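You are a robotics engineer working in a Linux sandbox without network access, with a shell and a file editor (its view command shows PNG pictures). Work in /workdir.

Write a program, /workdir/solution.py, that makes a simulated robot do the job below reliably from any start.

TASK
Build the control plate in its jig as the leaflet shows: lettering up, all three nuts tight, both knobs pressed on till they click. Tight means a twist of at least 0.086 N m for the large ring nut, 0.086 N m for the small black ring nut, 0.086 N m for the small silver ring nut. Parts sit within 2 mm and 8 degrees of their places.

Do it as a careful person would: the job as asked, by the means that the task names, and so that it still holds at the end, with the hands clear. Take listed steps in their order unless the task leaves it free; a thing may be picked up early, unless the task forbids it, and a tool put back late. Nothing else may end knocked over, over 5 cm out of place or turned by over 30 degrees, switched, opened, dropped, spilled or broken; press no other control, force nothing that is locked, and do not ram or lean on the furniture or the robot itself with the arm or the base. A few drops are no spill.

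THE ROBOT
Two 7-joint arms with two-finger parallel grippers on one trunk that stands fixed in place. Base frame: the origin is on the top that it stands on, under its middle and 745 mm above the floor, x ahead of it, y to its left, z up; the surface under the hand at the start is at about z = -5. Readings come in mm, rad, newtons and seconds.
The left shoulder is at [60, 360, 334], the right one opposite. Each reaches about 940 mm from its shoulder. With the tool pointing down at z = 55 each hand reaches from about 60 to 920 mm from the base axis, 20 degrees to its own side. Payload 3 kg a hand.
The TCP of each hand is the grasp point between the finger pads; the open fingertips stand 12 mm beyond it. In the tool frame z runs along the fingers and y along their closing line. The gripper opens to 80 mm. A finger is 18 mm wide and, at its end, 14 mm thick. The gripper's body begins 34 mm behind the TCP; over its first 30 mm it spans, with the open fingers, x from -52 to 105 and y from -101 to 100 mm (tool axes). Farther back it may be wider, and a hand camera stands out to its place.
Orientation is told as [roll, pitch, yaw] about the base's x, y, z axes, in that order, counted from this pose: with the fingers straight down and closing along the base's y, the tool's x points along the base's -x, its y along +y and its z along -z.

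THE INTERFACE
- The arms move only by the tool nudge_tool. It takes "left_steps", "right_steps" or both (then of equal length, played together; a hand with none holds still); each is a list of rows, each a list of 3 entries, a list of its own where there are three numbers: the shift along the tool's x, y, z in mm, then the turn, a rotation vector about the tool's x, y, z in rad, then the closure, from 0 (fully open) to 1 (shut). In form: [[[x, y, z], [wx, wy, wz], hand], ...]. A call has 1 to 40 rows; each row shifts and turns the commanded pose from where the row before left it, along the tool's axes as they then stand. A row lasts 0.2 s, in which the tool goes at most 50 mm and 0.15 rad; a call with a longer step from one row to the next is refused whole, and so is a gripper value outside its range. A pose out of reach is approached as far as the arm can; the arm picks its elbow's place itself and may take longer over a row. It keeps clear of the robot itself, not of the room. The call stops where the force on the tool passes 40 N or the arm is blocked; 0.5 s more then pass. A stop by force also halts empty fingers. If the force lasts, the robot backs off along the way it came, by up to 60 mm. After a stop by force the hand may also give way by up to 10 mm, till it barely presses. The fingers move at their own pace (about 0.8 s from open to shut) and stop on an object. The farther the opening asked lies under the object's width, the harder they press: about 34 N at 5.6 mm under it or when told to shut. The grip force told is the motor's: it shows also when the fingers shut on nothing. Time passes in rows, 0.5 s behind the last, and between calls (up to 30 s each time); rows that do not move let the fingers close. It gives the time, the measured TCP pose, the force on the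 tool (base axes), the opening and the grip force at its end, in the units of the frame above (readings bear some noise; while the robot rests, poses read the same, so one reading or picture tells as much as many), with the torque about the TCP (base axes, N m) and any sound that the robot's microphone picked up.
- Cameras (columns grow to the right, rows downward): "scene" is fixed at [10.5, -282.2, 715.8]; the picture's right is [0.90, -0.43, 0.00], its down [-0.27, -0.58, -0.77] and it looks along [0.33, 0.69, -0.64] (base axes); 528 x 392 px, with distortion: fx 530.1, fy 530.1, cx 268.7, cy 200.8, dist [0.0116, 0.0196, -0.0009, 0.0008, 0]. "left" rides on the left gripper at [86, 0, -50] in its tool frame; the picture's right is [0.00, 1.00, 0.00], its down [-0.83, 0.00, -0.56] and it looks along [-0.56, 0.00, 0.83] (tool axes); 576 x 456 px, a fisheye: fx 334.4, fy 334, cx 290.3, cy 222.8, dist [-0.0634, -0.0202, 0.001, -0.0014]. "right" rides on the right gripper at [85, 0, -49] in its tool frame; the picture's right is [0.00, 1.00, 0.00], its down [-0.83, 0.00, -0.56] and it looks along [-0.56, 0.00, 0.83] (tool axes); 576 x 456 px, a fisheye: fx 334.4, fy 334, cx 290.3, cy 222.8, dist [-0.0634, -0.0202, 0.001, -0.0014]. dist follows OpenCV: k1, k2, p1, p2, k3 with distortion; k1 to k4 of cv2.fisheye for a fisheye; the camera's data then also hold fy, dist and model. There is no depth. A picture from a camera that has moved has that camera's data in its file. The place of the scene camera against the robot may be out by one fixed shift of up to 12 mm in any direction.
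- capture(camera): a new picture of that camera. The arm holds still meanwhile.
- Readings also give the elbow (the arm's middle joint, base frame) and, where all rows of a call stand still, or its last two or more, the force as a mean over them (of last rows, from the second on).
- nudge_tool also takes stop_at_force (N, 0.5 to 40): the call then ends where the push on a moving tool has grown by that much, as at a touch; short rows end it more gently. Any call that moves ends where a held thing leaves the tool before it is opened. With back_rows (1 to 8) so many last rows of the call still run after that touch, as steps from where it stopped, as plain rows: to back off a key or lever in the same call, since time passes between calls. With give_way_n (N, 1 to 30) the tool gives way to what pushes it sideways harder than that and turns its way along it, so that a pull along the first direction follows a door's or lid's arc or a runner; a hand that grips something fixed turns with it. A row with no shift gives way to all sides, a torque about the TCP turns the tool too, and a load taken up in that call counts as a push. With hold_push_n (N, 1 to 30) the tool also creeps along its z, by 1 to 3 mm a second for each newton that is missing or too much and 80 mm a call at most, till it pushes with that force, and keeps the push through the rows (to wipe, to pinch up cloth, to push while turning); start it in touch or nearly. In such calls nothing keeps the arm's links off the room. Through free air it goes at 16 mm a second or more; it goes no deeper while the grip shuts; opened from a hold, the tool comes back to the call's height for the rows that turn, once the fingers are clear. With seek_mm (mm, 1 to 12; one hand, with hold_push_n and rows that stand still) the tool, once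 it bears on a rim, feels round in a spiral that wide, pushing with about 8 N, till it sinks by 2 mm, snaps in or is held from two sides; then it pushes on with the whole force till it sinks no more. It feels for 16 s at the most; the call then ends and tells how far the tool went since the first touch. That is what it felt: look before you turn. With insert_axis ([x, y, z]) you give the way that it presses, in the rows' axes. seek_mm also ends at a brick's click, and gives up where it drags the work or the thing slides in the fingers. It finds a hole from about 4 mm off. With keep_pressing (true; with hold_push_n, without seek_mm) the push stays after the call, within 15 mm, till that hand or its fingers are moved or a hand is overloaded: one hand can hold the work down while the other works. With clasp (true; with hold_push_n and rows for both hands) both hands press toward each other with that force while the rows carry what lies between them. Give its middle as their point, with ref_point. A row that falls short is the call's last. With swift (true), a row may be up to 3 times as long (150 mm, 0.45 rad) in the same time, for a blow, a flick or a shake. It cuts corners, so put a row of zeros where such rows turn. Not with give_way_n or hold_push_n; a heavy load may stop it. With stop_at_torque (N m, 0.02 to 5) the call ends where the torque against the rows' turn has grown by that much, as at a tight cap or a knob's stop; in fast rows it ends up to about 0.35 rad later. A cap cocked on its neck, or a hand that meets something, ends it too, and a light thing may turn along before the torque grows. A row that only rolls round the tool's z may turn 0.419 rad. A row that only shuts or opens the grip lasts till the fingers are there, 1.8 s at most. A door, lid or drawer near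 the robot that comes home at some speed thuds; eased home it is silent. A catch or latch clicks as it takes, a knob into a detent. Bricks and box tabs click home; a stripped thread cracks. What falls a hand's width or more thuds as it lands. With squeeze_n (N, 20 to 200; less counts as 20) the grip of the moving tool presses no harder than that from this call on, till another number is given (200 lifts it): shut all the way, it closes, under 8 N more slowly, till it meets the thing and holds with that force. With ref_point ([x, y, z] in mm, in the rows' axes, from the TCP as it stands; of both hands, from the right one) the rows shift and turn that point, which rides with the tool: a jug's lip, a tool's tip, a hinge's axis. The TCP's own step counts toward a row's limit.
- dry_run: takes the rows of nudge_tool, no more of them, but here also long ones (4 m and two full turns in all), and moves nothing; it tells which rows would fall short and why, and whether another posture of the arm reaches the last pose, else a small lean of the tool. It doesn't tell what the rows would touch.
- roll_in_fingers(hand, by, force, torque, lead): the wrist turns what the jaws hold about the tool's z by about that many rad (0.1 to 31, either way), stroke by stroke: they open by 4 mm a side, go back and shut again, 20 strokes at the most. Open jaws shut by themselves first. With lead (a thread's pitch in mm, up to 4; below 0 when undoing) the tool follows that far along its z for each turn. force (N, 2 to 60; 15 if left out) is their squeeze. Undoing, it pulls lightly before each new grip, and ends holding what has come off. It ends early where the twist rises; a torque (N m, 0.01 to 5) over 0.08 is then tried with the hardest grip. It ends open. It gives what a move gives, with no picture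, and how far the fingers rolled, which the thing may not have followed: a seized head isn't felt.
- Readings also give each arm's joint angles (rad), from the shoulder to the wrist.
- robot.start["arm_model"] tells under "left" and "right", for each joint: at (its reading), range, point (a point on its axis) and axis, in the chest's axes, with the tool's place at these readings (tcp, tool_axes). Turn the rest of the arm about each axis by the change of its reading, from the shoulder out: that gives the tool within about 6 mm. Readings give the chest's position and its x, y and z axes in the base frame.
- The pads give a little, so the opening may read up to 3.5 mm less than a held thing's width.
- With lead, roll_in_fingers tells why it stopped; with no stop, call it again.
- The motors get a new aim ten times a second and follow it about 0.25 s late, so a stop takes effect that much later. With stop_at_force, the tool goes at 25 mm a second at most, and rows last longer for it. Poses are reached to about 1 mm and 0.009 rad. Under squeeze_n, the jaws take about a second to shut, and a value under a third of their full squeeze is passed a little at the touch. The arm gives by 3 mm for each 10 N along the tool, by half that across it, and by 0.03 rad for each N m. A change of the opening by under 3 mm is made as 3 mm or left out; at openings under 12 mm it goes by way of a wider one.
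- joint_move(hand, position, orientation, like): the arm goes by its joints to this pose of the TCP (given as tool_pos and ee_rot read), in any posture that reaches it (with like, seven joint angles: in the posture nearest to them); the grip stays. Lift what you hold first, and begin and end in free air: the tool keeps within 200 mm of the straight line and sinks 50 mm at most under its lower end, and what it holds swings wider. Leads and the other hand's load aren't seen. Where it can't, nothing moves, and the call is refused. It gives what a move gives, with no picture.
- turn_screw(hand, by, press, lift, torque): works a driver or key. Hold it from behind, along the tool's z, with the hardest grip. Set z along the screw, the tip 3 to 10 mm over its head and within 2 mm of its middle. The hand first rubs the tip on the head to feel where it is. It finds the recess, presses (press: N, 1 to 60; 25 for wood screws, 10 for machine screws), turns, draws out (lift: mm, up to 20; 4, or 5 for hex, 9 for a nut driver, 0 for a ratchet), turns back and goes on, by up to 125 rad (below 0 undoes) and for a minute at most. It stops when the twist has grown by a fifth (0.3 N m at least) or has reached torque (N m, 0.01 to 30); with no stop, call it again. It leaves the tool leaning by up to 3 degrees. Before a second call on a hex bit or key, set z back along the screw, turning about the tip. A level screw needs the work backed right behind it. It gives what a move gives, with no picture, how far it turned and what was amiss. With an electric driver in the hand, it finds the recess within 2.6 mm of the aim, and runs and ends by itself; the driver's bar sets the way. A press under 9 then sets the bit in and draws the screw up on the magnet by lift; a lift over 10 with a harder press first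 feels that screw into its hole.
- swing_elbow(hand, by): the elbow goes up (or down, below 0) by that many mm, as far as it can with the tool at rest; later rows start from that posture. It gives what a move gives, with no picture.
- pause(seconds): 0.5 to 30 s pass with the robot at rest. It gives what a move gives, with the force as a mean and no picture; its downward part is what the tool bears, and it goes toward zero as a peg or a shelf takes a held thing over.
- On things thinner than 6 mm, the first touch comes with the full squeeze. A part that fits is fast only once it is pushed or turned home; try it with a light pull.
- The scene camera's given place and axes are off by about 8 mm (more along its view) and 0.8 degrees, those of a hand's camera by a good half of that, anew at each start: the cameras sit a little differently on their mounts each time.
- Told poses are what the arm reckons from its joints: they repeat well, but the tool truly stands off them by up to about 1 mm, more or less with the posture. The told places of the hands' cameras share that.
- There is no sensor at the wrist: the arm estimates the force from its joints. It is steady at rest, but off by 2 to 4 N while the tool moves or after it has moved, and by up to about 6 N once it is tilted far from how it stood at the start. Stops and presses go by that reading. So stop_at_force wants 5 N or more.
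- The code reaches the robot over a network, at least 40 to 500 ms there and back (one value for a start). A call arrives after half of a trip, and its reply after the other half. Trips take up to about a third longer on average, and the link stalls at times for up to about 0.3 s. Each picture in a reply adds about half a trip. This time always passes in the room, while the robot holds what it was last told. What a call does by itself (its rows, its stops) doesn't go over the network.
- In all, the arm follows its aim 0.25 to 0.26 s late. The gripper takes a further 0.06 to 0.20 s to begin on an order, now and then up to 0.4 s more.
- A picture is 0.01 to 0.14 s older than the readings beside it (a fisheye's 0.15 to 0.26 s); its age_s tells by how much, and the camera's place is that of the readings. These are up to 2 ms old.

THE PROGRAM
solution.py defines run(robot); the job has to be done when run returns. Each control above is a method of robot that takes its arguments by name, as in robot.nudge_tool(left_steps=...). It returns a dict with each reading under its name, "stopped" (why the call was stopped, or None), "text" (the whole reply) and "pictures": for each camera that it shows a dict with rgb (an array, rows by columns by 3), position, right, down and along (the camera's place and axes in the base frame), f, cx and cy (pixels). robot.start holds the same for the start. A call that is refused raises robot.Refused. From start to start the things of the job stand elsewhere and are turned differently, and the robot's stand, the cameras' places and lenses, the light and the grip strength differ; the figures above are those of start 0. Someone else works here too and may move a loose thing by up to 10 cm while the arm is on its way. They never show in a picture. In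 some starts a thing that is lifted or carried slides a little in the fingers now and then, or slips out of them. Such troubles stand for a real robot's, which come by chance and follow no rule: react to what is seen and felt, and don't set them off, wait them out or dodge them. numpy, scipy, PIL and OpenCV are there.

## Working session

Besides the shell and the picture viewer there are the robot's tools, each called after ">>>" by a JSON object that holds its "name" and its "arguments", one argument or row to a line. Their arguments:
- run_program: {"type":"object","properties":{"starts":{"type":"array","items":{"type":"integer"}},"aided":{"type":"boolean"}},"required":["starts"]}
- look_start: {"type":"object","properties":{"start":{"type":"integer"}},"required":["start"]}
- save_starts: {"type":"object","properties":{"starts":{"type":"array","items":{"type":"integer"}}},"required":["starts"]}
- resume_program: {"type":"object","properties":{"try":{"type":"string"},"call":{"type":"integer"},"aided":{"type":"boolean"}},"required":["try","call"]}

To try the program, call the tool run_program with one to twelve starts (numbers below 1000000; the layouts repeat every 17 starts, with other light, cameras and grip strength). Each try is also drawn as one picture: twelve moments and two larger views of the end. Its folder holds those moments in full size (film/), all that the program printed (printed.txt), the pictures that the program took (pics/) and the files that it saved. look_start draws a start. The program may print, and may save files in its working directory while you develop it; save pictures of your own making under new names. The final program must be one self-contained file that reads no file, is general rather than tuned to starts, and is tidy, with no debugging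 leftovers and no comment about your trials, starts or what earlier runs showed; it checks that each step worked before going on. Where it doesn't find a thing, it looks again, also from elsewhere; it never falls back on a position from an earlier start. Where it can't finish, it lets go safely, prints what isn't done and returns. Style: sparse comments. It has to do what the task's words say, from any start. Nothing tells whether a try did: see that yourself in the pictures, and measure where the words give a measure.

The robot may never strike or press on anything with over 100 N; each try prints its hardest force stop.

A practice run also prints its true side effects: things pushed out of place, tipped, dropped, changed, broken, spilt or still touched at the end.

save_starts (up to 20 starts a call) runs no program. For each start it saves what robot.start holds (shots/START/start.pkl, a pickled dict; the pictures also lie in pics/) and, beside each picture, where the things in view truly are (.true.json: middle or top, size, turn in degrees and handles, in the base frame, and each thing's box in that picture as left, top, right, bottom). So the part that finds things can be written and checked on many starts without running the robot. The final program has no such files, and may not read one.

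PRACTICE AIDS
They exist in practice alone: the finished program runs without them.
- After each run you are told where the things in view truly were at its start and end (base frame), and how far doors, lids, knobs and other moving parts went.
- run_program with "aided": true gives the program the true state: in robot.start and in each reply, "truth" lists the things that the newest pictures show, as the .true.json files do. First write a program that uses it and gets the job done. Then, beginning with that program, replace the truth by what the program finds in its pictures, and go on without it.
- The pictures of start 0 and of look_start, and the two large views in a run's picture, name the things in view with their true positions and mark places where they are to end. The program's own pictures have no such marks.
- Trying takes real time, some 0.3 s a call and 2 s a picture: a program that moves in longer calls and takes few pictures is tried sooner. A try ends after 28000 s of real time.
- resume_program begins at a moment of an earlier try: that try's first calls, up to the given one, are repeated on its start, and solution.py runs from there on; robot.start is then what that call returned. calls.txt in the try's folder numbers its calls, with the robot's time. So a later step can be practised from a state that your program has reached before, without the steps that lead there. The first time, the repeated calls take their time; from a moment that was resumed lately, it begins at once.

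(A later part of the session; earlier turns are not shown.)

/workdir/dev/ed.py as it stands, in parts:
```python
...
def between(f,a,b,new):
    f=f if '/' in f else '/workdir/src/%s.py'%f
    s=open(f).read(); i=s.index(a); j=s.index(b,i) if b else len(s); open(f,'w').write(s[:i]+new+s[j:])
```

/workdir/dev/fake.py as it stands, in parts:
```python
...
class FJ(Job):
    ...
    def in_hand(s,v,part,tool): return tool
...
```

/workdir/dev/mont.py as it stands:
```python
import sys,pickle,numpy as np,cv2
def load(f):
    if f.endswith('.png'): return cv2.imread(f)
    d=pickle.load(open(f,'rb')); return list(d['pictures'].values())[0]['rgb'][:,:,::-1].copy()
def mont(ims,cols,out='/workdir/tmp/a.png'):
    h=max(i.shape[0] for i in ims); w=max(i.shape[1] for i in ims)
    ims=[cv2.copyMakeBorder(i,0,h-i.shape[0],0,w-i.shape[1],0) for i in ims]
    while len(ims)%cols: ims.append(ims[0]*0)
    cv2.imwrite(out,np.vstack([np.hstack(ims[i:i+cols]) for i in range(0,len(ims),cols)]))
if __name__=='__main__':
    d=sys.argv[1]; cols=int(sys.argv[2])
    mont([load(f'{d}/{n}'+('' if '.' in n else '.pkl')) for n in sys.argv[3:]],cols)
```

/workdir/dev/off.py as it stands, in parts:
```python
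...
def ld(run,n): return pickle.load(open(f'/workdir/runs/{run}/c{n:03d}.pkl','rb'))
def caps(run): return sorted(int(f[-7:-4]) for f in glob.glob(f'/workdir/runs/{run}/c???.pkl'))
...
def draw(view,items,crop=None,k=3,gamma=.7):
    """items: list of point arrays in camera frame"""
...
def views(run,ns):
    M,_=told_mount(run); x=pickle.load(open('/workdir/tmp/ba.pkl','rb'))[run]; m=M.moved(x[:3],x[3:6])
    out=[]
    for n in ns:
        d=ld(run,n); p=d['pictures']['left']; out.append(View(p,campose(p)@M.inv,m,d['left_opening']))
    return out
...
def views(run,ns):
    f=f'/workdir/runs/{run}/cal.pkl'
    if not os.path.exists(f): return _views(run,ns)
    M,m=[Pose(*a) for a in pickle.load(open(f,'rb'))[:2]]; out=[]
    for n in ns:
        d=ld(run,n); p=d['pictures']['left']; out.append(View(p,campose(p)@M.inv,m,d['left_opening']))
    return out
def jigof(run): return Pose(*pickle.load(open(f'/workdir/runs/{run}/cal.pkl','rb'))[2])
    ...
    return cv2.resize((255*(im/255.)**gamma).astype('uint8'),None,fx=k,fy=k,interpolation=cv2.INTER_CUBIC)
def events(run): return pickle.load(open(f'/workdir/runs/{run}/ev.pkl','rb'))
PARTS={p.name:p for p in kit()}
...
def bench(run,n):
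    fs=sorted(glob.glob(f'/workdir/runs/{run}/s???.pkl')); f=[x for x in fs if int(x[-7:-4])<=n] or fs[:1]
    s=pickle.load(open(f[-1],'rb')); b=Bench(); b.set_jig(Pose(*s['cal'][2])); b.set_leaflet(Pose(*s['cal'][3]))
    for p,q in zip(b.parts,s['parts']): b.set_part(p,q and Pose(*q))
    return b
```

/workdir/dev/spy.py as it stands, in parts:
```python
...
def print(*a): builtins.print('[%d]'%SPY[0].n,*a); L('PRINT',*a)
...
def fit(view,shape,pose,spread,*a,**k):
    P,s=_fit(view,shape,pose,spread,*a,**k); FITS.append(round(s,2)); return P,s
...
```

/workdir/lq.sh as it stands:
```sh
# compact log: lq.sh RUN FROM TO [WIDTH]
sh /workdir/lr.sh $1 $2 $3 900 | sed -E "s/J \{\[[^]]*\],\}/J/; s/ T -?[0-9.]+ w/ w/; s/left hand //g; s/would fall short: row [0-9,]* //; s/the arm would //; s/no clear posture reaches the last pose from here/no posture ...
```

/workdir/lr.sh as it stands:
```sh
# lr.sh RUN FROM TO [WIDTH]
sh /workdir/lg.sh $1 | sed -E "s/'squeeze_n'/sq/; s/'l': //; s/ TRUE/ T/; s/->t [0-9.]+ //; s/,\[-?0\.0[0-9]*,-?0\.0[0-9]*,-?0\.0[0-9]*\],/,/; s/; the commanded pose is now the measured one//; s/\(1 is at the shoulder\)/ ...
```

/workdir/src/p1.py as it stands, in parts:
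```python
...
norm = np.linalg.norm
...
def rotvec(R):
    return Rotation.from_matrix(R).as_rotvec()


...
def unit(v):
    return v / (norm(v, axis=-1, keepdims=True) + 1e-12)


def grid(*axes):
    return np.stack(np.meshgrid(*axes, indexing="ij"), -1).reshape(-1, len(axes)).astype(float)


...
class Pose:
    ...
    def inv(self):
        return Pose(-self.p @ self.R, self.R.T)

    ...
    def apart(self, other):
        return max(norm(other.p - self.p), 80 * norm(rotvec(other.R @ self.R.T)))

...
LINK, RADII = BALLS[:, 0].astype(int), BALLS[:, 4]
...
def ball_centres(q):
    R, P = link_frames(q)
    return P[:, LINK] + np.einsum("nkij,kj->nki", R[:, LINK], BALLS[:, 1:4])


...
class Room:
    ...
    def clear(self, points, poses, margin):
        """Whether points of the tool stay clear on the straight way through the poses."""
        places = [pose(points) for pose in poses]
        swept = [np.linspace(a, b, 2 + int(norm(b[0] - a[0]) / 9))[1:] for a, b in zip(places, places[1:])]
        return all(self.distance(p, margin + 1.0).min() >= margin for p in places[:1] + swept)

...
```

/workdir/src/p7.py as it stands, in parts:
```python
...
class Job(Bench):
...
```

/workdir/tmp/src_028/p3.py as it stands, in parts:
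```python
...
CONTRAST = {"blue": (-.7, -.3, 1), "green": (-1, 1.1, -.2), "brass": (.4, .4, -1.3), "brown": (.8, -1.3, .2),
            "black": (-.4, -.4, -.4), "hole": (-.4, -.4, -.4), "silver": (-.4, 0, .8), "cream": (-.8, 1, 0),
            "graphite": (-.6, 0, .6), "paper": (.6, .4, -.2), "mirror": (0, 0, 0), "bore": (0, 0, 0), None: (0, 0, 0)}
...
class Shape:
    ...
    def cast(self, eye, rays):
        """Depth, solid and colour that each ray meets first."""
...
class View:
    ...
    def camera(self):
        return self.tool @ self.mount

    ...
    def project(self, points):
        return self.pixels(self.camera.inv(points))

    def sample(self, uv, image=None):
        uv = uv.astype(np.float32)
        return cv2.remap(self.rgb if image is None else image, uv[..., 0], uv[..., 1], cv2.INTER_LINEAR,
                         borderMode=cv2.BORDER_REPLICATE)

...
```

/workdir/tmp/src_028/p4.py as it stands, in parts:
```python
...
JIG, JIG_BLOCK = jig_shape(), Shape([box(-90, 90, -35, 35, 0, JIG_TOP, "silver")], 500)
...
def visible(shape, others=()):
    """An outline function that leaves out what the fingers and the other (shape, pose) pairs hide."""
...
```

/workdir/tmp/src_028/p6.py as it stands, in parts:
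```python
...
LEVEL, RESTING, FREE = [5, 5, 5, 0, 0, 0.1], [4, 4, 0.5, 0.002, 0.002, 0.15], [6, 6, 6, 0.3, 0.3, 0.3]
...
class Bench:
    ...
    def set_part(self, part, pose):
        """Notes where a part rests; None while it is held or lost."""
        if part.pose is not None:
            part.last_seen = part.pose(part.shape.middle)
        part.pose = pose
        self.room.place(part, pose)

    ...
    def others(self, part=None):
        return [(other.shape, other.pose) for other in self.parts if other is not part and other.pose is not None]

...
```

View /workdir/tmp/a.png

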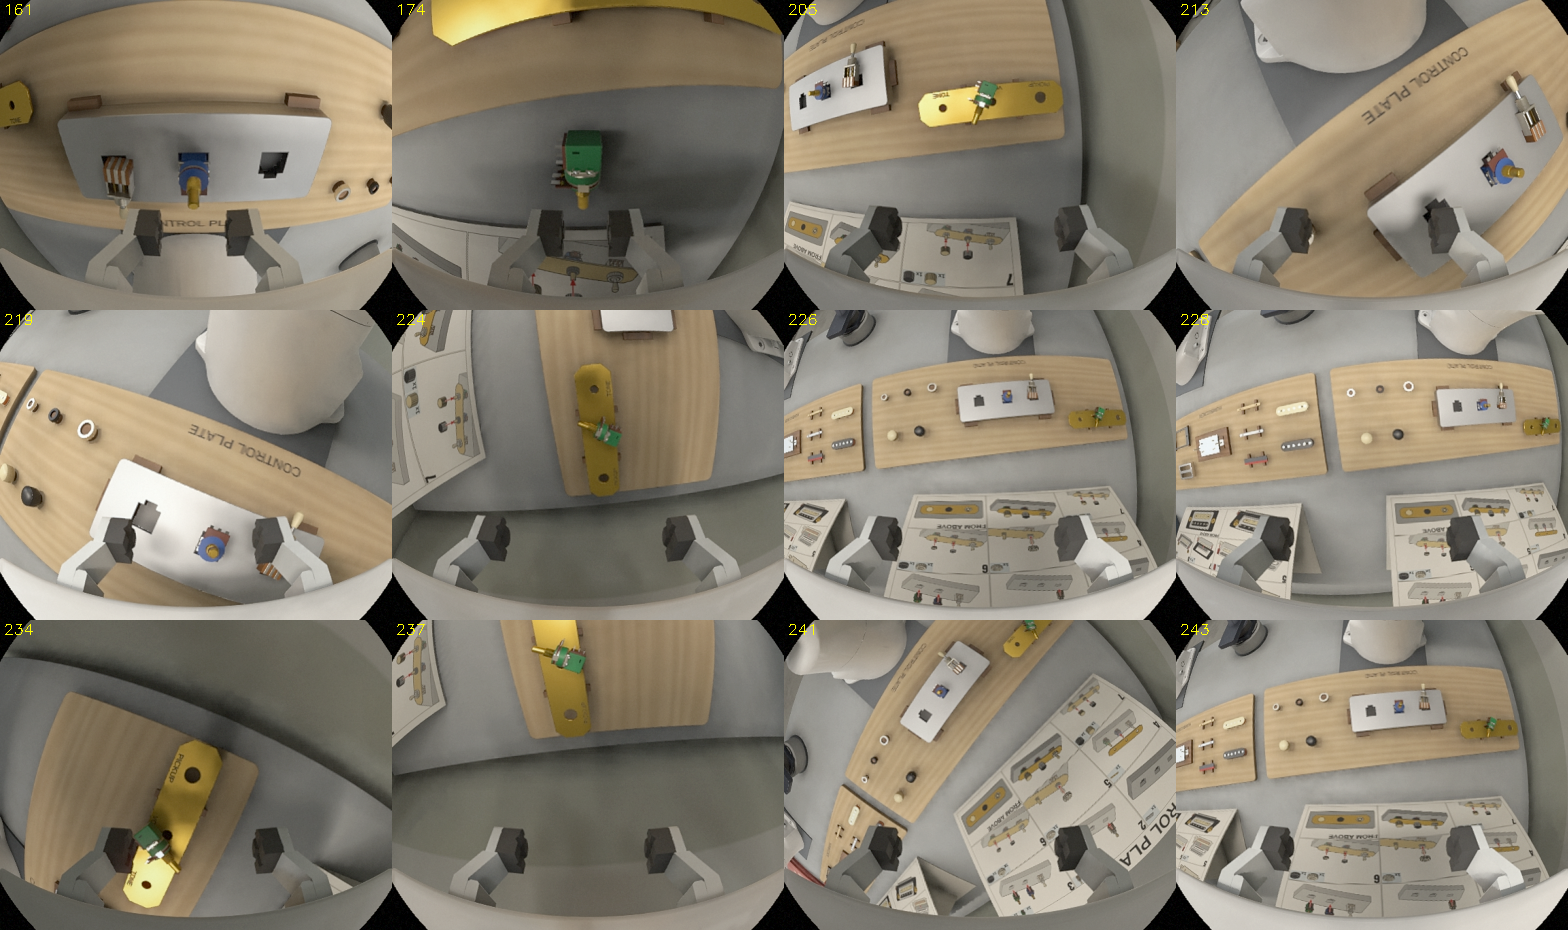

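```bash
cd /workdir && sh lq.sh 030_start25 62 200 200 | grep -avE "^[0-9]+ J.*q \[[^]]*\] *$" | cut -c1-215 | head -75
```

```text
62 N {sq: 200,(2,[0,0,0],[0,0,0],0.68)} p [270.2,416.6,46.4] [0.0,0.0,1.635] F [0.1,-0.3,0.9] w 26.4 0.0 q [-0.58,0.22,0.65,2.9,2.02,-0.15,-0.33]
64 N {sf: 12,(12,[0.0,0.0,-44.8],0.68)} p [269.3,417.0,90.4] [0.0,-0.002,1.635] F [0.2,0.2,-0.4] w 26.4 0.0 q [-1.37,0.22,1.32,2.82,2.45,-0.34,-0.89]
   ## jig [-1.1,0.1,0.0,0.0,0.0,0.0] 0.93
   ## over_seat toggle switch score 0.66 proud 0.8
   ## seen toggle switch c65 0.66 [270.3 417.6  19.2] yaw -86.8 tilt 0.2
   ## BUILT toggle switch
   ## PLAN blue pot cost 16.5 w 6.0 dare 0 [ 1. -2. 47.] (129 447 41 y39 l60) (262 602 56 y-57 l60) False [-240.    0.    0.] tilt 0
67 N {sf: 12,(3,[-0.0,-0.0,-9.5],0.68)} p [270.3,416.9,100.6] [0.0,-0.002,1.633] F [-0.1,0.7,-0.7] w 26.4 0.1 q [-1.5,0.22,1.44,2.8,2.52,-0.38,-0.98]
68 N {sq: 200,(2,[0,0,0],[0,0,0],0.76)} p [270.2,416.8,100.4] [0.0,-0.002,1.635] F [-0.1,0.4,-0.6] w 19.4 0.1 q [-1.5,0.22,1.44,2.8,2.52,-0.38,-0.98]
73 N {sf: 12,(17,[-58.6,0.1,33.6],0.76)} p [142.2,458.3,51.5] [0.007,1.049,0.684] F [2.3,-1.3,-1.0] w 19.4 0.1 q [-1.07,0.3,0.25,2.82,-0.19,1.09,0.08]
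   ## seen blue pot c74 0.71 [127.6 446.   -5.6] yaw 81.4 tilt 0.1
   ## PRINT Trying again: the blue pot is not where it was.
   ## PLAN blue pot cost 14.9 w 6.0 dare 0 [ 2. -2. 47.] (130 448 42 y36 l63) (275 563 56 y-42 l63) False [-200.   10.    0.] tilt 0
76 N {sf: 12,(17,[58.6,0.1,-33.8],0.76)} p [142.2,458.3,118.2] [0.009,1.047,0.684] F [2.3,-0.7,-3.5] w 19.4 0.1 q [-1.05,0.01,0.29,2.88,-0.08,1.3,-0.02]
79 N {sf: 12,(18,[-62.9,0.1,32.5],0.76)} p [144.8,458.5,50.3] [-0.005,1.089,0.633] F [1.6,-1.2,-2.4] w 19.4 0.1 q [-1.02,0.34,0.24,2.79,-0.2,1.13,0.08]
   ## seen blue pot c80 0.7 [127.4 445.9  -5.3] yaw 78.3 tilt 0.1
   ## PRINT Trying again: the blue pot is not where it was.
   ## PLAN blue pot cost 17.1 w 6.0 dare 0 [ 2. -1. 47.] (129 448 42 y48 l60) (262 602 56 y-57 l60) False [-240.    0.    0.] tilt 0
82 N {sf: 12,(18,[62.9,-0.1,-32.8],0.76)} p [144.6,458.2,121.4] [-0.003,1.089,0.632] F [2.5,-2.2,-3.5] w 19.4 0.0 q [-1.01,0.04,0.27,2.85,-0.1,1.34,-0.02]
85 N {sf: 12,(17,[-58.3,-0.1,33.6],0.76)} p [140.2,460.5,51.9] [0.003,1.052,0.843] F [2.9,-1.0,-1.3] w 19.4 0.1 q [-1.06,0.3,0.16,2.82,-0.09,1.09,0.05]
   ## seen blue pot c86 0.76 [127.7 446.   -5.3] yaw 80.3 tilt 0.1
   ## PRINT Trying again: a straight move is out of reach.
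   ## PLAN blue pot cost 27.6 w 6.0 dare 7 [ 1. -3. 47.] (131 446 42 y5 l63) (263 602 56 y-42 l63) False [-240.    0.    0.] tilt 0
88 N {sf: 12,(17,[58.4,0.0,-33.5],0.76)} p [140.8,460.8,119.2] [0.003,1.051,0.845] F [2.1,-2.3,-3.1] w 19.4 0.1 q [-1.04,0.02,0.18,2.87,-0.02,1.31,-0.0]
92 N {sf: 12,(18,[-62.6,0.3,32.5],0.76)} p [148.9,448.0,50.3] [-0.007,1.091,0.086] F [1.8,-1.6,-2.1] w 19.4 0.0 q [-2.26,-0.67,2.22,2.84,0.41,1.11,-0.61]
   ## seen blue pot c93 0.76 [127.1 446.   -5.3] yaw 79.1 tilt 0.1
95 N {sf: 12,(1,[0.7,-0.4,0.6],0.76)} p [147.9,447.3,51.4] [-0.007,1.089,0.068] F [1.6,-1.6,-3.3] w 19.4 0.0 q [-2.25,-0.66,2.22,2.84,0.41,1.1,-0.61]
96 dry {(2,[-0.1,0.1,20.1],0.76)} (row 1: meet the robot's body; short by 9.0 mm and 0.0 rad; no posture)
97 dry {(2,[-0.1,0.1,20.1],0.76)} (row 1: meet the robot's body; short by 9.0 mm and 0.0 rad; no posture)
98 dry {(1,[-0.0,0.1,10.0],0.76)} (row 1: meet the robot's body; short by 9.0 mm and 0.0 rad; no posture; turn [-0.244,-0.017,0.471])
99 dry {(1,[-0.0,0.1,10.0],0.76)} (row 1: meet the robot's body; short by 9.0 mm and 0.0 rad; no posture; turn [-0.244,-0.017,0.471])
100 dry {(1,[-0.0,0.0,5.0],0.76)} (row 1: meet the robot's body; short by 4.0 mm and 0.0 rad; no posture; turn [-0.122,0.0,0.227])
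101 dry {(1,[-0.0,0.0,5.0],0.76)} (row 1: meet the robot's body; short by 4.0 mm and 0.0 rad; no posture; turn [-0.122,0.0,0.227])
   ## PRINT Trying again: a straight move is out of reach.
103 N {sf: 12,(18,[62.4,-0.2,-32.5],0.76)} p [147.5,447.5,121.4] [-0.007,1.089,0.068] F [1.5,-1.7,-4.6] w 19.4 0.1 q [-1.81,-0.52,1.69,2.92,0.21,1.29,-0.54]
104 N {sq: 200,(2,[0,0,0],[0,0,0],0.0)} p [147.6,460.8,122.7] [0.012,1.089,0.063] F [0.8,4.1,-4.4] w 70.2 0.0 q [-1.84,-0.53,1.69,2.92,0.18,1.27,-0.56] stops so far: 1,the hardest at 47 N stopped in r
105 J p [181.4,481.3,147.2] [0.126,0.782,0.358] F [0.0,-1.0,-3.2] w 71.0 0.0 q [-1.46,-0.5,1.09,2.95,0.15,1.21,-0.41] stops so far: 1,the hardest at 47 N
106 J p [194.7,485.2,154.0] [0.004,0.6,0.523] F [0.3,-1.9,-1.5] w 71.0 0.0 q [-1.0,-0.42,0.39,2.98,0.06,1.15,-0.21] stops so far: 1,the hardest at 47 N
108 N {sq: 200,(2,[0,0,0],[0,0,0],0.25)} p [194.8,485.3,154.0] [0.004,0.6,0.523] F [0.4,-1.8,-1.4] w 60.0 0.1 q [-1.0,-0.42,0.39,2.98,0.06,1.15,-0.21] stops so far: 1,the hardest at 47 N
109 J p [205.4,490.3,107.5] [0.0,0.848,0.524] F [1.7,-0.8,-2.5] w 60.0 0.1 q [-0.96,0.02,0.31,2.79,-0.11,1.17,-0.04] stops so far: 1,the hardest at 47 N
111 N {sf: 12,(6,[-17.7,0.0,15.5],0.25)} p [206.1,491.2,83.5] [0.0,0.847,0.524] F [2.1,-0.7,-1.2] w 60.0 0.2 q [-0.96,0.12,0.3,2.78,-0.15,1.1,-0.0] stops so far: 1,the hardest at 47 N
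   ## seen blue pot c112 0.71 [126.6 445.   -5.5] yaw 79.3 tilt 0.1
   ## PLAN blue pot cost 21.8 w 6.0 dare 7 [ 1. -2. 47.] (129 446 42 y19 l60) (262 602 56 y-57 l60) False [-240.    0.    0.] tilt 0
114 N {sf: 12,(6,[17.7,0.0,-15.5],0.25)} p [205.7,490.5,106.9] [0.0,0.847,0.522] F [1.2,-0.8,-3.0] w 60.0 0.0 q [-0.96,0.03,0.3,2.79,-0.11,1.17,-0.04] stops so far: 1,the hardest at 47 N
115 N {sq: 200,(2,[0,0,0],[0,0,0],0.76)} p [205.6,490.6,106.7] [0.0,0.847,0.524] F [1.1,-1.0,-3.2] w 19.0 0.0 q [-0.96,0.03,0.3,2.79,-0.11,1.17,-0.04] stops so far: 1,the hardest at 47 N
116 J p [145.3,451.1,119.2] [-0.001,1.044,0.332] F [3.1,-0.8,-3.1] w 19.0 0.0 q [-0.89,-0.02,0.34,2.91,-0.19,1.28,-0.06] stops so far: 1,the hardest at 47 N
118 N {sf: 12,(17,[-58.3,0.1,33.5],0.76)} p [144.9,451.2,51.6] [-0.003,1.046,0.335] F [2.1,-1.8,-1.6] w 19.0 0.0 q [-0.89,0.29,0.27,2.85,-0.33,1.08,0.08] stops so far: 1,the hardest at 47 N
   ## seen blue pot c119 0.73 [127.5 446.1  -5.3] yaw 78.5 tilt 0.1
121 N {sf: 12,(1,[-0.6,0.5,-1.4],0.76)} p [146.5,452.5,51.9] [-0.004,1.045,0.325] F [0.8,-2.4,-2.5] w 19.0 0.0 q [-0.88,0.29,0.27,2.84,-0.34,1.08,0.08] stops so far: 1,the hardest at 47 N
122 dry {(2,[0.0,0.0,20.0],0.76)} (row 2: meet the robot's body; short by 10.0 mm and 0.0 rad; no posture; turn [-0.244,-0.087,0.454])
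123 dry {(2,[0.0,0.0,20.0],0.76)} (row 2: meet the robot's body; short by 10.0 mm and 0.0 rad; no posture; turn [-0.244,-0.087,0.454])
125 N {sf: 7,(9,[0.0,0.0,10.0],0.76)} p [139.5,450.2,48.2] [0.009,1.046,0.33] F [1.9,-1.4,-2.6] w 19.0 0.1 q [-0.88,0.3,0.26,2.86,-0.36,1.06,0.09] stops so far: 1,the hardest at 47 N
126 dry {(1,[-0.1,-0.0,10.7],0.76)} (row 1: meet the robot's body; short by 11.0 mm and 0.0 rad; no posture; turn [-0.244,-0.087,0.454])
127 dry {(1,[-0.1,-0.0,10.7],0.76)} (row 1: meet the robot's body; short by 11.0 mm and 0.0 rad; no posture; turn [-0.244,-0.087,0.454])
128 dry {(1,[-0.1,-0.0,5.3],0.76)} (row 1: meet the robot's body; short by 5.0 mm and 0.0 rad; no posture; turn [-0.122,-0.035,0.227])
129 dry {(1,[-0.1,-0.0,5.3],0.76)} (row 1: meet the robot's body; short by 5.0 mm and 0.0 rad; no posture; turn [-0.122,-0.035,0.227])
   ## PRINT Trying again: a straight move is out of reach.
131 N {sf: 12,(18,[62.0,0.1,-35.8],0.76)} p [140.1,450.5,119.3] [0.007,1.046,0.33] F [2.0,-1.1,-4.6] w 19.0 0.0 q [-0.86,-0.03,0.32,2.93,-0.2,1.28,-0.06] stops so far: 1,the hardest at 47 N
132 N {sq: 200,(2,[0,0,0],[0,0,0],0.0)} p [142.5,451.7,119.4] [0.016,1.043,0.342] F [5.5,5.2,-3.2] w 79.2 0.1 q [-0.86,-0.03,0.31,2.92,-0.2,1.28,-0.06] stops so far: 1,the hardest at 47 N
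133 J p [195.6,485.8,154.8] [0.003,0.599,0.524] F [0.5,-1.5,-2.6] w 79.8 0.0 q [-0.86,-0.41,0.22,2.98,-0.01,1.15,-0.16] stops so far: 1,the hardest at 47 N
135 N {sq: 200,(2,[0,0,0],[0,0,0],0.25)} p [195.6,485.5,154.5] [0.005,0.6,0.523] F [0.7,-1.6,-2.6] w 59.8 0.0 q [-0.86,-0.4,0.22,2.98,-0.01,1.15,-0.15] stops so far: 1,the hardest at 47 N
136 J p [205.4,490.8,106.9] [-0.002,0.852,0.524] F [2.3,-1.7,0.1] w 59.8 0.0 q [-0.63,0.03,-0.02,2.79,-0.1,1.17,-0.04] stops so far: 1,the hardest at 47 N
138 N {sf: 12,(6,[-17.5,-0.1,15.4],0.25)} p [205.5,490.8,84.3] [-0.002,0.85,0.524] F [0.8,-2.1,-0.2] w 59.8 0.1 q [-0.63,0.11,-0.02,2.78,-0.1,1.1,-0.04] stops so far: 1,the hardest at 47 N
   ## seen blue pot c139 0.72 [127.1 445.8  -5.4] yaw 79.5 tilt 0.1
   ## PRINT Trying again: the hand cannot get at the blue pot.
   ## PLAN blue pot cost 17.7 w 6.0 dare 0 [ 2. -1. 47.] (129 448 42 y50 l60) (262 602 56 y-57 l60) False [-240.    0.    0.] tilt 0
141 N {sf: 12,(6,[17.5,-0.0,-15.4],0.25)} p [205.4,490.8,107.7] [-0.002,0.85,0.524] F [1.3,-1.3,-2.6] w 59.8 0.0 q [-0.63,0.02,-0.02,2.79,-0.1,1.17,-0.04] stops so far: 1,the hardest at 47 N
142 N {sq: 200,(2,[0,0,0],[0,0,0],0.76)} p [205.3,490.9,107.5] [-0.002,0.85,0.524] F [1.3,-1.2,-2.5] w 19.4 0.0 q [-0.63,0.03,-0.02,2.79,-0.1,1.17,-0.04] stops so far: 1,the hardest at 47 N
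143 J p [140.5,461.1,119.7] [0.003,1.047,0.874] F [3.1,-0.7,-2.1] w 19.4 0.2 q [-0.74,0.01,-0.14,2.87,-0.01,1.31,-0.0] stops so far: 1,the hardest at 47 N
145 N {sf: 12,(17,[-58.3,0.0,33.8],0.76)} p [139.5,460.4,51.5] [0.005,1.049,0.862] F [1.6,-1.2,-2.1] w 19.4 0.0 q [-0.8,0.3,-0.06,2.82,0.0,1.08,-0.02] stops so far: 1,the hardest at 47 N
   ## seen blue pot c146 0.7 [127.3 445.9  -5.4] yaw 80.6 tilt 0.0
   ## PRINT Trying again: a straight move is out of reach.
   ## PLAN blue pot cost 27.6 w 6.0 dare 7 [ 1. -3. 47.] (130 446 42 y6 l63) (263 602 56 y-42 l63) False [-240.    0.    0.] tilt 0
148 N {sf: 12,(17,[58.4,0.1,-33.6],0.76)} p [139.9,460.8,119.1] [0.005,1.047,0.862] F [1.7,-1.2,-3.4] w 19.4 0.0 q [-0.8,0.01,-0.08,2.87,-0.02,1.31,-0.0] stops so far: 1,the hardest at 47 N
149 J p [147.7,447.8,121.3] [0.01,1.091,0.108] F [0.8,-0.8,-3.5] w 19.4 0.1 q [-0.54,-0.0,0.15,2.92,-0.27,1.31,-0.06] stops so far: 1,the hardest at 47 N
```

```bash
cd /workdir && python3 - <<'E'
exec(open('dev/off.py').read())
r='030_start24'; ims=[]
for e in events(r):
    if e[0]=='hand' and e[2]=='plate':
        v=views(r,[e[1]])[0]; b=bench(r,e[1]); p=b.parts[3]; b.set_part(p,None); P=v.tool@Pose(*e[4]).inv
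        oth=b.others()+[(p.shape,P)]
        j,s=fit(v,JIG,b.jig,LEVEL,oth,(8,5,3,2)); print(e[1],round(s,2),(b.jig.inv@j).p,(Pose(*e[3]).inv@Pose(*e[4])).p)
        seen=v.camera.inv@j; s0=v.camera.inv@b.jig; sp=v.camera.inv@P
        ims.append(draw(v,[seen(visible(JIG,oth)(v,seen)[0]),s0(visible(JIG,oth)(v,s0)[0]),sp(visible(p.shape)(v,sp)[0])],crop=[60,0,520,456],k=1.6))
mont([ims[0],ims[-1]],2)
E
```

```text
258 0.0 [0. 0. 0.] [-0.075  0.123  0.356]
319 0.0 [0. 0. 0.] [0.018 0.029 0.336]
381 0.0 [0. 0. 0.] [ 0.081 -0.005  0.467]
440 0.0 [0. 0. 0.] [0.16  0.041 0.231]
499 0.93 [-0.893  0.107  0.994] [ 0.06  -0.058  0.415]
```

View /workdir/tmp/a.png

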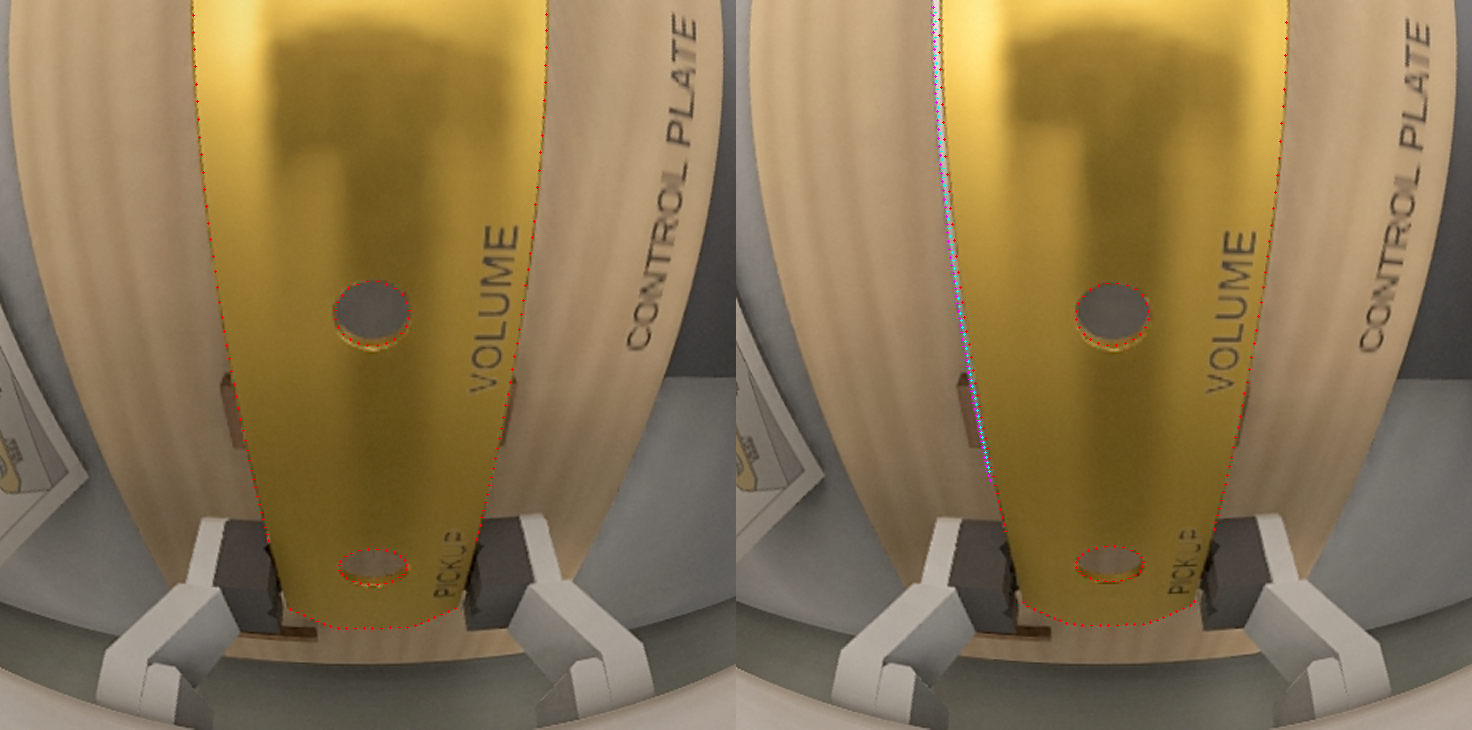

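```bash
cd /workdir && cat dev/blk.py; python3 dev/blk.py | cut -c1-170 | tail -70
```

```text
exec(open('/workdir/dev/off.py').read())
near,far=np.flatnonzero(LINK<=2),np.flatnonzero(LINK>=5)
def pairs(q):
    c=ball_centres(q); kept = RADII[near, None] + RADII[far] + np.where(LINK[far] == 7, 42, 18)
    return norm(c[:, near, None] - c[:, None, far], axis=-1) - kept
ok=[];bad=[]
for f in sorted(glob.glob('runs/0*/log.txt')):
    seen=set()
    for l in open(f):
        m=re.search(r" q (\[[^]]*\])",l)
        if not m: continue
        q=np.array(eval(m.group(1)))
        if "robot's body" in l:
            key=tuple((q*2).round())
            if key in seen: continue
            seen.add(key); D=pairs(q[None])[0]; i,j=np.unravel_index(D.argmin(),D.shape)
            print(f[5:16],l.split()[:2],'BLOCK' if 'blocked' in l else 'short',q,'%.1f'%D.min(),BALLS[near[i]].astype(int),BALLS[far[j]].astype(int),'hand %.0f'%D[:,LINK[far]==7].min())
        else: ok.append(q)
ok=np.array(ok); D=pairs(ok).min(1)
for j in range(len(far)): print(BALLS[far[j]].astype(int),np.sort(D[:,j])[[0,1,2,5,10,20,50,100]].round())
014_start11 ['42', 'joint_move'] BLOCK [ 0.06  0.14 -0.44  2.85 -1.77 -0.11  1.32] 17.0 [ 1  0 65  0 64] [  5   0 -75 -85  60] hand 67
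023_start5/ ['110', 'joint_move'] BLOCK [ 0.52  0.02 -0.97  2.88 -1.86 -0.19 -0.41] -20.8 [ 1  0 65  0 64] [  5   0 -75 -85  60] hand 72
023_start5/ ['328', 'nudge_tool'] short [ 0.89  0.24 -0.26  2.74  2.7  -0.46 -0.39] -5.3 [   0    0    0 -195   69] [  7   0  72 -60  31] hand -5
023_start5/ ['345', 'nudge_tool'] short [ 0.64  0.4   0.1   2.73  2.4  -0.42  0.04] -0.4 [   0    0    0 -240   69] [  7   0  72 -60  31] hand -0
026_start17 ['44', 'nudge_tool'] short [ 1.86  0.78 -1.4   3.03  1.6   0.6   0.14] 18.3 [ 1  0 65  0 64] [ 6  0  0  0 54] hand 49
027_start18 ['248', 'nudge_tool'] BLOCK [ 0.74  0.24 -1.18  2.88 -2.21 -0.28 -0.3 ] -14.8 [ 1  0 65  0 64] [  5   0 -75 -85  60] hand 20
027_start18 ['255', 'nudge_tool'] BLOCK [ 0.77  0.24 -1.2   2.88 -2.23 -0.28 -0.27] -13.9 [ 1  0 65  0 64] [  5   0 -75 -85  60] hand 18
027_start18 ['339', 'nudge_tool'] BLOCK [ 0.66  0.23 -1.11  2.89 -2.19 -0.25 -0.32] -17.5 [ 1  0 65  0 64] [  5   0 -75 -85  60] hand 18
027_start22 ['329', 'nudge_tool'] BLOCK [ 1.61  0.19 -1.21  2.89 -2.35 -0.25 -0.51] -9.8 [ 1  0 65  0 64] [  5   0 -75 -85  60] hand 33
027_start22 ['339', 'nudge_tool'] BLOCK [ 1.66  0.19 -1.25  2.9  -2.35 -0.26 -0.5 ] -12.9 [ 1  0 65  0 64] [  5   0 -75 -85  60] hand 28
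027_start22 ['389', 'nudge_tool'] BLOCK [ 1.66  0.19 -1.26  2.89 -2.37 -0.26 -0.49] -8.8 [ 1  0 65  0 64] [  5   0 -75 -85  60] hand 29
027_start24 ['151', 'nudge_tool'] BLOCK [-2.24  0.14  1.41  2.98  2.33 -0.2   0.74] -14.4 [  2   0 -65   0  64] [  6 -88   0 -42  52] hand 9
030_start14 ['334', 'nudge_tool'] BLOCK [-2.43 -0.24  2.14  2.87 -2.2  -0.25 -1.65] -8.3 [  2   0 -65   0  64] [  5   0 -75 -85  60] hand 50
030_start14 ['375', 'joint_move'] BLOCK [-2.3  -0.24  1.99  2.86 -2.04 -0.24 -1.78] -16.1 [  2   0 -65   0  64] [  5   0 -75 -85  60] hand 78
030_start14 ['580', 'nudge_tool'] BLOCK [-2.1  -0.41  1.8   2.83 -1.7  -0.4  -1.22] -18.5 [  2   0 -65   0  64] [  5   0 -75 -85  60] hand 102
030_start15 ['507', 'nudge_tool'] BLOCK [-2.42 -0.21  2.08  2.88 -2.27 -0.24 -1.27] -9.3 [  2   0 -65   0  64] [  5   0 -75 -85  60] hand 41
030_start15 ['591', 'nudge_tool'] BLOCK [-2.43 -0.21  2.09  2.88 -2.26 -0.24 -0.75] -9.6 [  2   0 -65   0  64] [  5   0 -75 -85  60] hand 44
030_start15 ['831', 'nudge_tool'] BLOCK [-2.15 -0.24  1.82  2.86 -2.23 -0.28 -0.94] -8.8 [  2   0 -65   0  64] [  5   0 -75 -85  60] hand 56
030_start18 ['256', 'nudge_tool'] BLOCK [-2.49 -0.23  2.05  2.87 -2.24 -0.26 -1.58] -8.6 [  2   0 -65   0  64] [  5   0 -75 -85  60] hand 49
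030_start18 ['283', 'nudge_tool'] BLOCK [-2.54 -0.23  2.11  2.87 -2.24 -0.24 -1.86] -7.2 [  2   0 -65   0  64] [  5   0 -75 -85  60] hand 32
030_start18 ['348', 'nudge_tool'] BLOCK [-2.54 -0.23  2.09  2.88 -2.23 -0.25 -1.7 ] -11.2 [  2   0 -65   0  64] [  5   0 -75 -85  60] hand 41
030_start18 ['451', 'roll_in_fingers'] BLOCK [-2.4  -0.29  1.96  2.86 -2.03 -0.3  -2.02] -17.1 [  2   0 -65   0  64] [  5   0 -75 -85  60] hand 57
030_start25 ['104', 'nudge_tool'] short [-1.84 -0.53  1.69  2.92  0.18  1.27 -0.56] 5.2 [   0    0    0 -195   69] [  7   0 -72 -60  31] hand 5
030_start25 ['163', 'nudge_tool'] short [-0.54  0.    0.12  2.91 -0.33  1.31 -0.08] 5.2 [   0    0    0 -195   69] [  7   0 -72 -60  31] hand 5
030_start25 ['441', 'nudge_tool'] BLOCK [ 0.53  0.26 -1.07  2.86 -2.16 -0.27 -0.65] -9.1 [ 1  0 65  0 64] [  5   0 -75 -85  60] hand 49
030_start25 ['460', 'nudge_tool'] BLOCK [ 0.45  0.25 -1.    2.87 -2.14 -0.25 -0.73] -11.0 [ 1  0 65  0 64] [  5   0 -75 -85  60] hand 50
030_start25 ['496', 'nudge_tool'] BLOCK [ 0.43  0.24 -0.98  2.87 -2.16 -0.23 -0.8 ] -9.5 [ 1  0 65  0 64] [  5   0 -75 -85  60] hand 55
030_start25 ['886', 'nudge_tool'] BLOCK [ 0.96  0.26 -1.03  2.86 -2.12 -0.26 -0.71] -9.8 [ 1  0 65  0 64] [  5   0 -75 -85  60] hand 53
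[   5    0    0 -220   58] [40. 40. 40. 41. 42. 44. 49. 51.]
[   5    0  -50 -170   48] [15. 22. 23. 24. 24. 26. 28. 30.]
[  5   0 -75 -85  60] [-22. -21. -21. -21. -21. -19. -13. -11.]
[  5   0 -76   0  63] [-4. -3. -2.  3.  3.  4.  8. 10.]
[ 6  0  0  0 54] [17. 17. 17. 17. 17. 20. 26. 33.]
[  6 -88   0 -42  52] [-15. -10.  -4.  -2.  -1.  -0.   6.  11.]
[  6 -88   0  15  48] [ 5.  6.  7.  8.  9.  9. 16. 23.]
[   7    0    0 -130   47] [-0.  2.  3.  8.  9. 10. 18. 25.]
[   7    0   58 -125   32] [-26. -13.  -8.  -6.  -2.   4.  11.  18.]
[  7 -34   0 -56  22] [-14.  -8.  -7.  -5.   0.   8.  21.  33.]
[  7  55   0 -75  15] [20. 22. 22. 22. 29. 30. 39. 47.]
[  7  94 -10 -64  12] [-11.  -6.  -3.  -0.   1.   5.  15.  24.]
[  7  94  10 -64  12] [-10.  -8.  -8.  -7.  -6.   4.  15.  23.]
[  7   0 -72 -60  31] [-11. -11. -10.  -9.  -7.  -3.   1.   4.]
[  7   0 -72 -90  31] [-10. -10.  -8.  -6.  -4.   1.   5.   6.]
[  7   0 -36 -60  31] [-0. 10. 11. 12. 16. 19. 26. 28.]
[  7   0 -36 -90  31] [-1. 15. 17. 21. 23. 27. 29. 29.]
[  7   0   0 -60  31] [11. 14. 15. 16. 22. 25. 36. 46.]
[  7   0   0 -90  31] [11. 13. 15. 25. 31. 35. 43. 48.]
[  7   0  36 -60  31] [ 1.  7.  8.  8. 15. 18. 29. 32.]
[  7   0  36 -90  31] [ 0. 11. 15. 17. 18. 24. 31. 35.]
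[  7   0  72 -60  31] [-13. -12. -12.  -8.  -5.  -3.  -1.   1.]
[  7   0  72 -90  31] [-12. -11. -11.  -8.  -4.  -2.   1.   5.]
```

```bash
cd /workdir && cat > dev/hu.py <<'E'
exec(open('/workdir/dev/off.py').read())
def gain(run): return pickle.load(open(sorted(glob.glob(f'/workdir/runs/{run}/s???.pkl'))[0],'rb'))['gain']
N=list(CONTRAST)
for run in sorted(os.listdir('runs')):
    if run[:3]<'026' or not os.path.exists(f'runs/{run}/ev.pkl') or not glob.glob(f'/workdir/runs/{run}/s???.pkl'): continue
    out={}
    for e in events(run):
        if e[0]!='seen' or not e[5] or PARTS[e[2]].kind not in('pot','switch'): continue
        v=views(run,[e[1]])[0]; v.rgb*=gain(run); P=Pose(*e[3]); sh=PARTS[e[2]].shape
        eye=P.inv(v.camera.p); pts=grid(*np.linspace(sh.low,sh.high,11).T); c=sh.cast(eye,unit(pts-eye))[2]
        k=c==N.index('brown')
        if k.sum()<20: continue
        rgb=v.sample(v.project(P(pts[k]))[None])[0]; r,g,b=(rgb/(rgb.mean(-1,keepdims=True)+20)).T
        out.setdefault(e[2],[]).append('%d:%.2f'%(k.sum(),np.median(.8*r-1.3*g+.2*b)))
    for k,o in out.items(): print(run,k[:6],*o[:9])
E
python3 dev/hu.py
```

```text
Traceback (most recent call last):
  File "/workdir/dev/hu.py", line 9, in <module>
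    v=views(run,[e[1]])[0]; v.rgb*=gain(run); P=Pose(*e[3]); sh=PARTS[e[2]].shape
                                   ~~~~^^^^^
  File "/workdir/dev/hu.py", line 2, in gain
    def gain(run): return pickle.load(open(sorted(glob.glob(f'/workdir/runs/{run}/s???.pkl'))[0],'rb'))['gain']
                          ~~~~~~~~~~~~~~~~~~~~~~~~~~~~~~~~~~~~~~~~~~~~~~~~~~~~~~~~~~~~~~~~~~~~~~~~~~~~~^^^^^^^^
KeyError: 'gain'
```

```bash
cd /workdir && sed -i "s/if run\[:3\]<'026'/if run[:3]<'027'/" dev/hu.py && python3 dev/hu.py; python3 - <<'E'
exec(open('/workdir/dev/off.py').read())
def gain(run): return pickle.load(open(sorted(glob.glob(f'/workdir/runs/{run}/s???.pkl'))[0],'rb'))['gain']
for run in sorted(os.listdir('runs')):
    if run[:3]<'027' or not glob.glob(f'/workdir/runs/{run}/s???.pkl'): continue
    o=[]
    for n in caps(run)[1:4]:
        v=views(run,[n])[0]; v.rgb*=gain(run); J=jigof(run)
        rgb=v.sample(v.project(J(grid(np.r_[-100:100:10],[-60,-70,60,70],[0])))[None])[0]; r,g,b=(rgb/(rgb.mean(-1,keepdims=True)+20)).T
        o.append(np.percentile(.8*r-1.3*g+.2*b,[50,90]).round(2))
    print(run,'board',*o)
E
```

```text
027_start17 blue p 261:0.08 152:0.10 151:0.14
027_start17 green  271:0.17 336:0.18 116:-0.08 76:-0.05 74:-0.12
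027_start17 toggle 133:-0.02 124:-0.16
027_start18 blue p 244:0.08 271:-0.05 217:0.00
027_start18 green  162:-0.06 77:-0.06 82:-0.12
027_start18 toggle 72:0.01 69:-0.21
027_start21 blue p 162:0.24 180:0.17 172:-0.02
027_start21 green  211:0.03 73:-0.13 72:-0.07
027_start21 toggle 84:-0.01 71:-0.22
027_start22 blue p 89:0.03 82:0.03 83:-0.07
027_start22 green  51:-0.12 144:-0.04 132:-0.02 213:0.12 207:0.08 82:-0.01 78:-0.10
027_start22 toggle 68:-0.13 78:-0.15
027_start24 blue p 226:0.01
027_start24 green  227:-0.01
027_start24 toggle 71:-0.02 289:-0.03 336:-0.02 331:-0.14
027_start25 blue p 226:0.08 253:-0.00 251:-0.03 255:0.11 251:0.14 252:0.17
027_start25 green  132:0.06 74:-0.15 71:-0.12
027_start25 toggle 83:0.01 94:-0.23
027_start26 blue p 251:0.06 91:0.03 91:-0.11
027_start26 green  137:0.12 97:0.12 102:-0.14
027_start26 toggle 73:0.02 74:-0.22
027_start30 blue p 171:-0.01 332:0.17 274:0.21 297:0.12
027_start30 green  260:-0.02
027_start30 toggle 72:0.03 88:-0.20
030_start14 blue p 267:-0.07 78:0.02 84:-0.05
030_start14 green  270:0.12 72:-0.01 82:-0.10
030_start14 toggle 71:-0.21
030_start15 blue p 269:-0.13 226:-0.18 53:-0.13 249:-0.17 229:-0.17 251:0.18 80:0.04 77:-0.05
030_start15 green  120:0.01 65:-0.04 62:-0.08
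030_start15 toggle 68:-0.02 73:-0.24
030_start18 blue p 223:0.05 273:-0.06 275:-0.06
030_start18 green  172:-0.08 80:-0.07 82:-0.17
030_start18 toggle 115:-0.14 118:-0.22
030_start22 blue p 99:-0.00 78:0.06 81:-0.05
030_start22 green  55:-0.08 125:-0.02
030_start22 toggle 45:-0.13 36:-0.27 24:-0.24
030_start24 blue p 221:0.03 276:-0.03 269:0.17 247:0.17 251:0.19
030_start24 green  221:-0.00 256:-0.07 257:-0.06 76:-0.03 74:-0.11
030_start24 toggle 129:-0.06 123:-0.18
030_start25 blue p 259:0.04 255:-0.03 265:-0.04 251:-0.05 271:0.02 228:0.09 275:0.01 228:0.07 251:-0.04
030_start25 green  129:0.07 74:-0.14 73:-0.11
030_start25 toggle 74:-0.02 70:-0.22
027_start17 board [-0.17 -0.15] [-0.16 -0.15] [-0.16 -0.15]
027_start18 board [-0.2  -0.18] [-0.17 -0.16] [-0.18 -0.15]
027_start21 board [-0.18 -0.16] [-0.19 -0.16] [-0.16 -0.15]
027_start22 board [-0.19 -0.17] [-0.19 -0.16] [-0.17 -0.15]
027_start24 board [-0.19 -0.16] [-0.19 -0.15] [-0.18 -0.16]
027_start25 board [-0.19 -0.17] [-0.19 -0.16] [-0.17 -0.16]
027_start26 board [-0.2  -0.18] [-0.19 -0.17] [-0.18 -0.17]
027_start30 board [-0.17 -0.14] [-0.15 -0.14] [-0.17 -0.14]
030_start14 board [-0.19 -0.19] [-0.17 -0.16] [-0.19 -0.16]
030_start15 board [-0.19 -0.16] [-0.2  -0.16] [-0.18 -0.16]
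030_start18 board [-0.2  -0.18] [-0.18 -0.16] [-0.19 -0.15]
030_start22 board [-0.18 -0.16] [-0.19 -0.15] [-0.16 -0.15]
030_start24 board [-0.19 -0.16] [-0.19 -0.15] [-0.18 -0.16]
030_start25 board [-0.18 -0.16] [-0.19 -0.16] [-0.16 -0.15]
```

```bash
cd /workdir && cat > dev/ih.py <<'E'
exec(open('/workdir/dev/off.py').read())
def pd(A,B): d=A.inv@B; return np.r_[d.p,np.degrees(rotvec(d.R))].round(0).astype(int).tolist()
TN={'toggle switch':'toggle switch','blue pot':'blue volume pot','green pot':'green tone pot','plate':'brass control plate','large nut':'large ring nut','black nut':'small black ring nut','silver nut':'small silver ring nut','black knob':'black dome knob','cream knob':'cream dome knob'}
_fit=fit; F=[]
def fit(*a,**k): r=_fit(*a,**k); F.append(r); return r
for run in sorted(os.listdir('runs')):
    if run[:3]<sys.argv[1] or not os.path.exists(f'runs/{run}/ev.pkl') or not os.path.exists(f'runs/{run}/cal.pkl'): continue
    for e in events(run):
        if e[0]!='hand': continue
        a,b=Pose(*e[3]),Pose(*e[4]); part=PARTS[e[2]]; v=views(run,[e[1]])[0]
        t={t['name']:t for t in ld(run,e[1])['truth'] or []}.get(TN[e[2]])
        if t is None: continue
        def err(tool):
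            P=v.tool@tool.inv; z=P(part.shape.corners)[:,2]; return round(z.min()-t['foot_top_z'][0]),round(np.degrees(P.tilt)-t['tilt'])
        if a.apart(b)<2.5 and max(np.abs(err(a)))<3: continue
        F.clear()
        try: c=Job.in_hand(None,v,part,a)
        except Trouble: c=a; print('TROUBLE',end=' ')
        ray=unit((v.tool@a.inv).p-v.camera.p)
        print(run[:3],run[9:],e[1],e[2][:9],'ax %.2f'%abs(ray@(v.tool@a.inv).R[:,2]),'prior',err(a),'new',err(c),pd(a,c),'s0 %.2f best %.2f'%(F[0][1],max(f[1] for f in F[1:] or F)))
E
python3 dev/ih.py 026
```

```text
027 22 55 toggle sw ax 1.00 prior (-1, -1) new (-1, -1) [0, 0, 0, 0, 0, 0] s0 0.67 best 0.68
027 26 461 black kno ax 0.62 prior (-1, 0) new (-2, 1) [2, 0, -1, 0, 1, 0] s0 0.78 best 0.91
027 26 468 black kno ax 0.65 prior (-2, -3) new (-1, -3) [0, 0, 0, 0, 0, 0] s0 0.88 best 0.89
030 15 110 blue pot ax 1.00 prior (-1, 0) new (-2, 2) [1, -1, -1, -9, 2, 7] s0 0.47 best 0.76
030 15 117 blue pot ax 1.00 prior (-1, -3) new (-8, -3) [6, -1, -3, -19, 0, 15] s0 0.46 best 0.55
030 22 68 toggle sw ax 1.00 prior (0, -19) new (-10, -8) [2, 0, -9, 6, 11, -4] s0 0.48 best 0.69
030 24 98 blue pot ax 1.00 prior (-1, 0) new (-1, 0) [5, 0, 7, -1, 0, 0] s0 0.34 best 0.86
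030 24 166 green pot ax 1.00 prior (-1, -1) new (-2, 1) [0, 3, -2, 17, 2, -14] s0 0.56 best 0.68
```

```bash
cd /workdir && mkdir -p tmp/src_030 && cp src/*.py tmp/src_030/ && cat dev/ed.py && grep -ah "## jig" runs/02[7-9]*/log.txt runs/030*/log.txt | awk '{print $NF}' | sort -n | uniq -c | tr '\n' ';' ; python3 - <<'E'
exec(open('dev/ed.py').read())
between('p1','def self_clearance(q):','def jacobian','''def self_gaps(q):
    """Room to spare beyond the distance that the robot keeps from itself, at the forearm and at the hand."""
    c, near, far = ball_centres(q), LINK <= 2, LINK >= 5
    gaps = (norm(c[:, near, None] - c[:, None, far], axis=-1) - RADII[near, None] - RADII[far]).min(1)
    return gaps[:, LINK[far] < 7].min(1) - 18, gaps[:, LINK[far] == 7].min(1) - 42


def self_clearance(q):
    return np.minimum(*self_gaps(q))


''')
E
grep -n "def self_gaps" -A14 src/p1.py
```

```text
def sub(f,a,b,c=1):
    f=f if '/' in f else '/workdir/src/%s.py'%f
    s=open(f).read(); assert a in s,(f,a); open(f,'w').write(s.replace(a,b) if c==0 else s.replace(a,b,c))
def between(f,a,b,new):
    f=f if '/' in f else '/workdir/src/%s.py'%f
    s=open(f).read(); i=s.index(a); j=s.index(b,i) if b else len(s); open(f,'w').write(s[:i]+new+s[j:])
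      1 0.61;      3 0.74;      2 0.75;      1 0.76;      1 0.77;      1 0.78;      2 0.79;      7 0.8;      3 0.81;      3 0.82;      6 0.83;     12 0.84;     10 0.85;     19 0.86;     27 0.87;     31 0.88;     35 0.89;     23 0.9;     20 0.91;     26 0.92;     17 0.93;     30 0.94;     21 0.95;     25 0.96;      3 0.97;      5 0.98;174:def self_gaps(q):
175-    """Room to spare beyond the distance that the robot keeps from itself, at the forearm and at the hand."""
176-    c, near, far = ball_centres(q), LINK <= 2, LINK >= 5
177-    gaps = (norm(c[:, near, None] - c[:, None, far], axis=-1) - RADII[near, None] - RADII[far]).min(1)
178-    return gaps[:, LINK[far] < 7].min(1) - 18, gaps[:, LINK[far] == 7].min(1) - 42
179-
180-
181-def self_clearance(q):
182-    return np.minimum(*self_gaps(q))
183-
184-
185-def jacobian(R, P):
186-    axes = np.stack([R[:, i + 1, :, 1] if i % 2 else -R[:, i + 1, :, 2] for i in range(7)], 1)
187-    return np.concatenate([np.cross(axes, P[:, 7:] - P[:, [0, 0, 0, 3, 5, 5, 7]]) / 300, axes], 2)
188-
```

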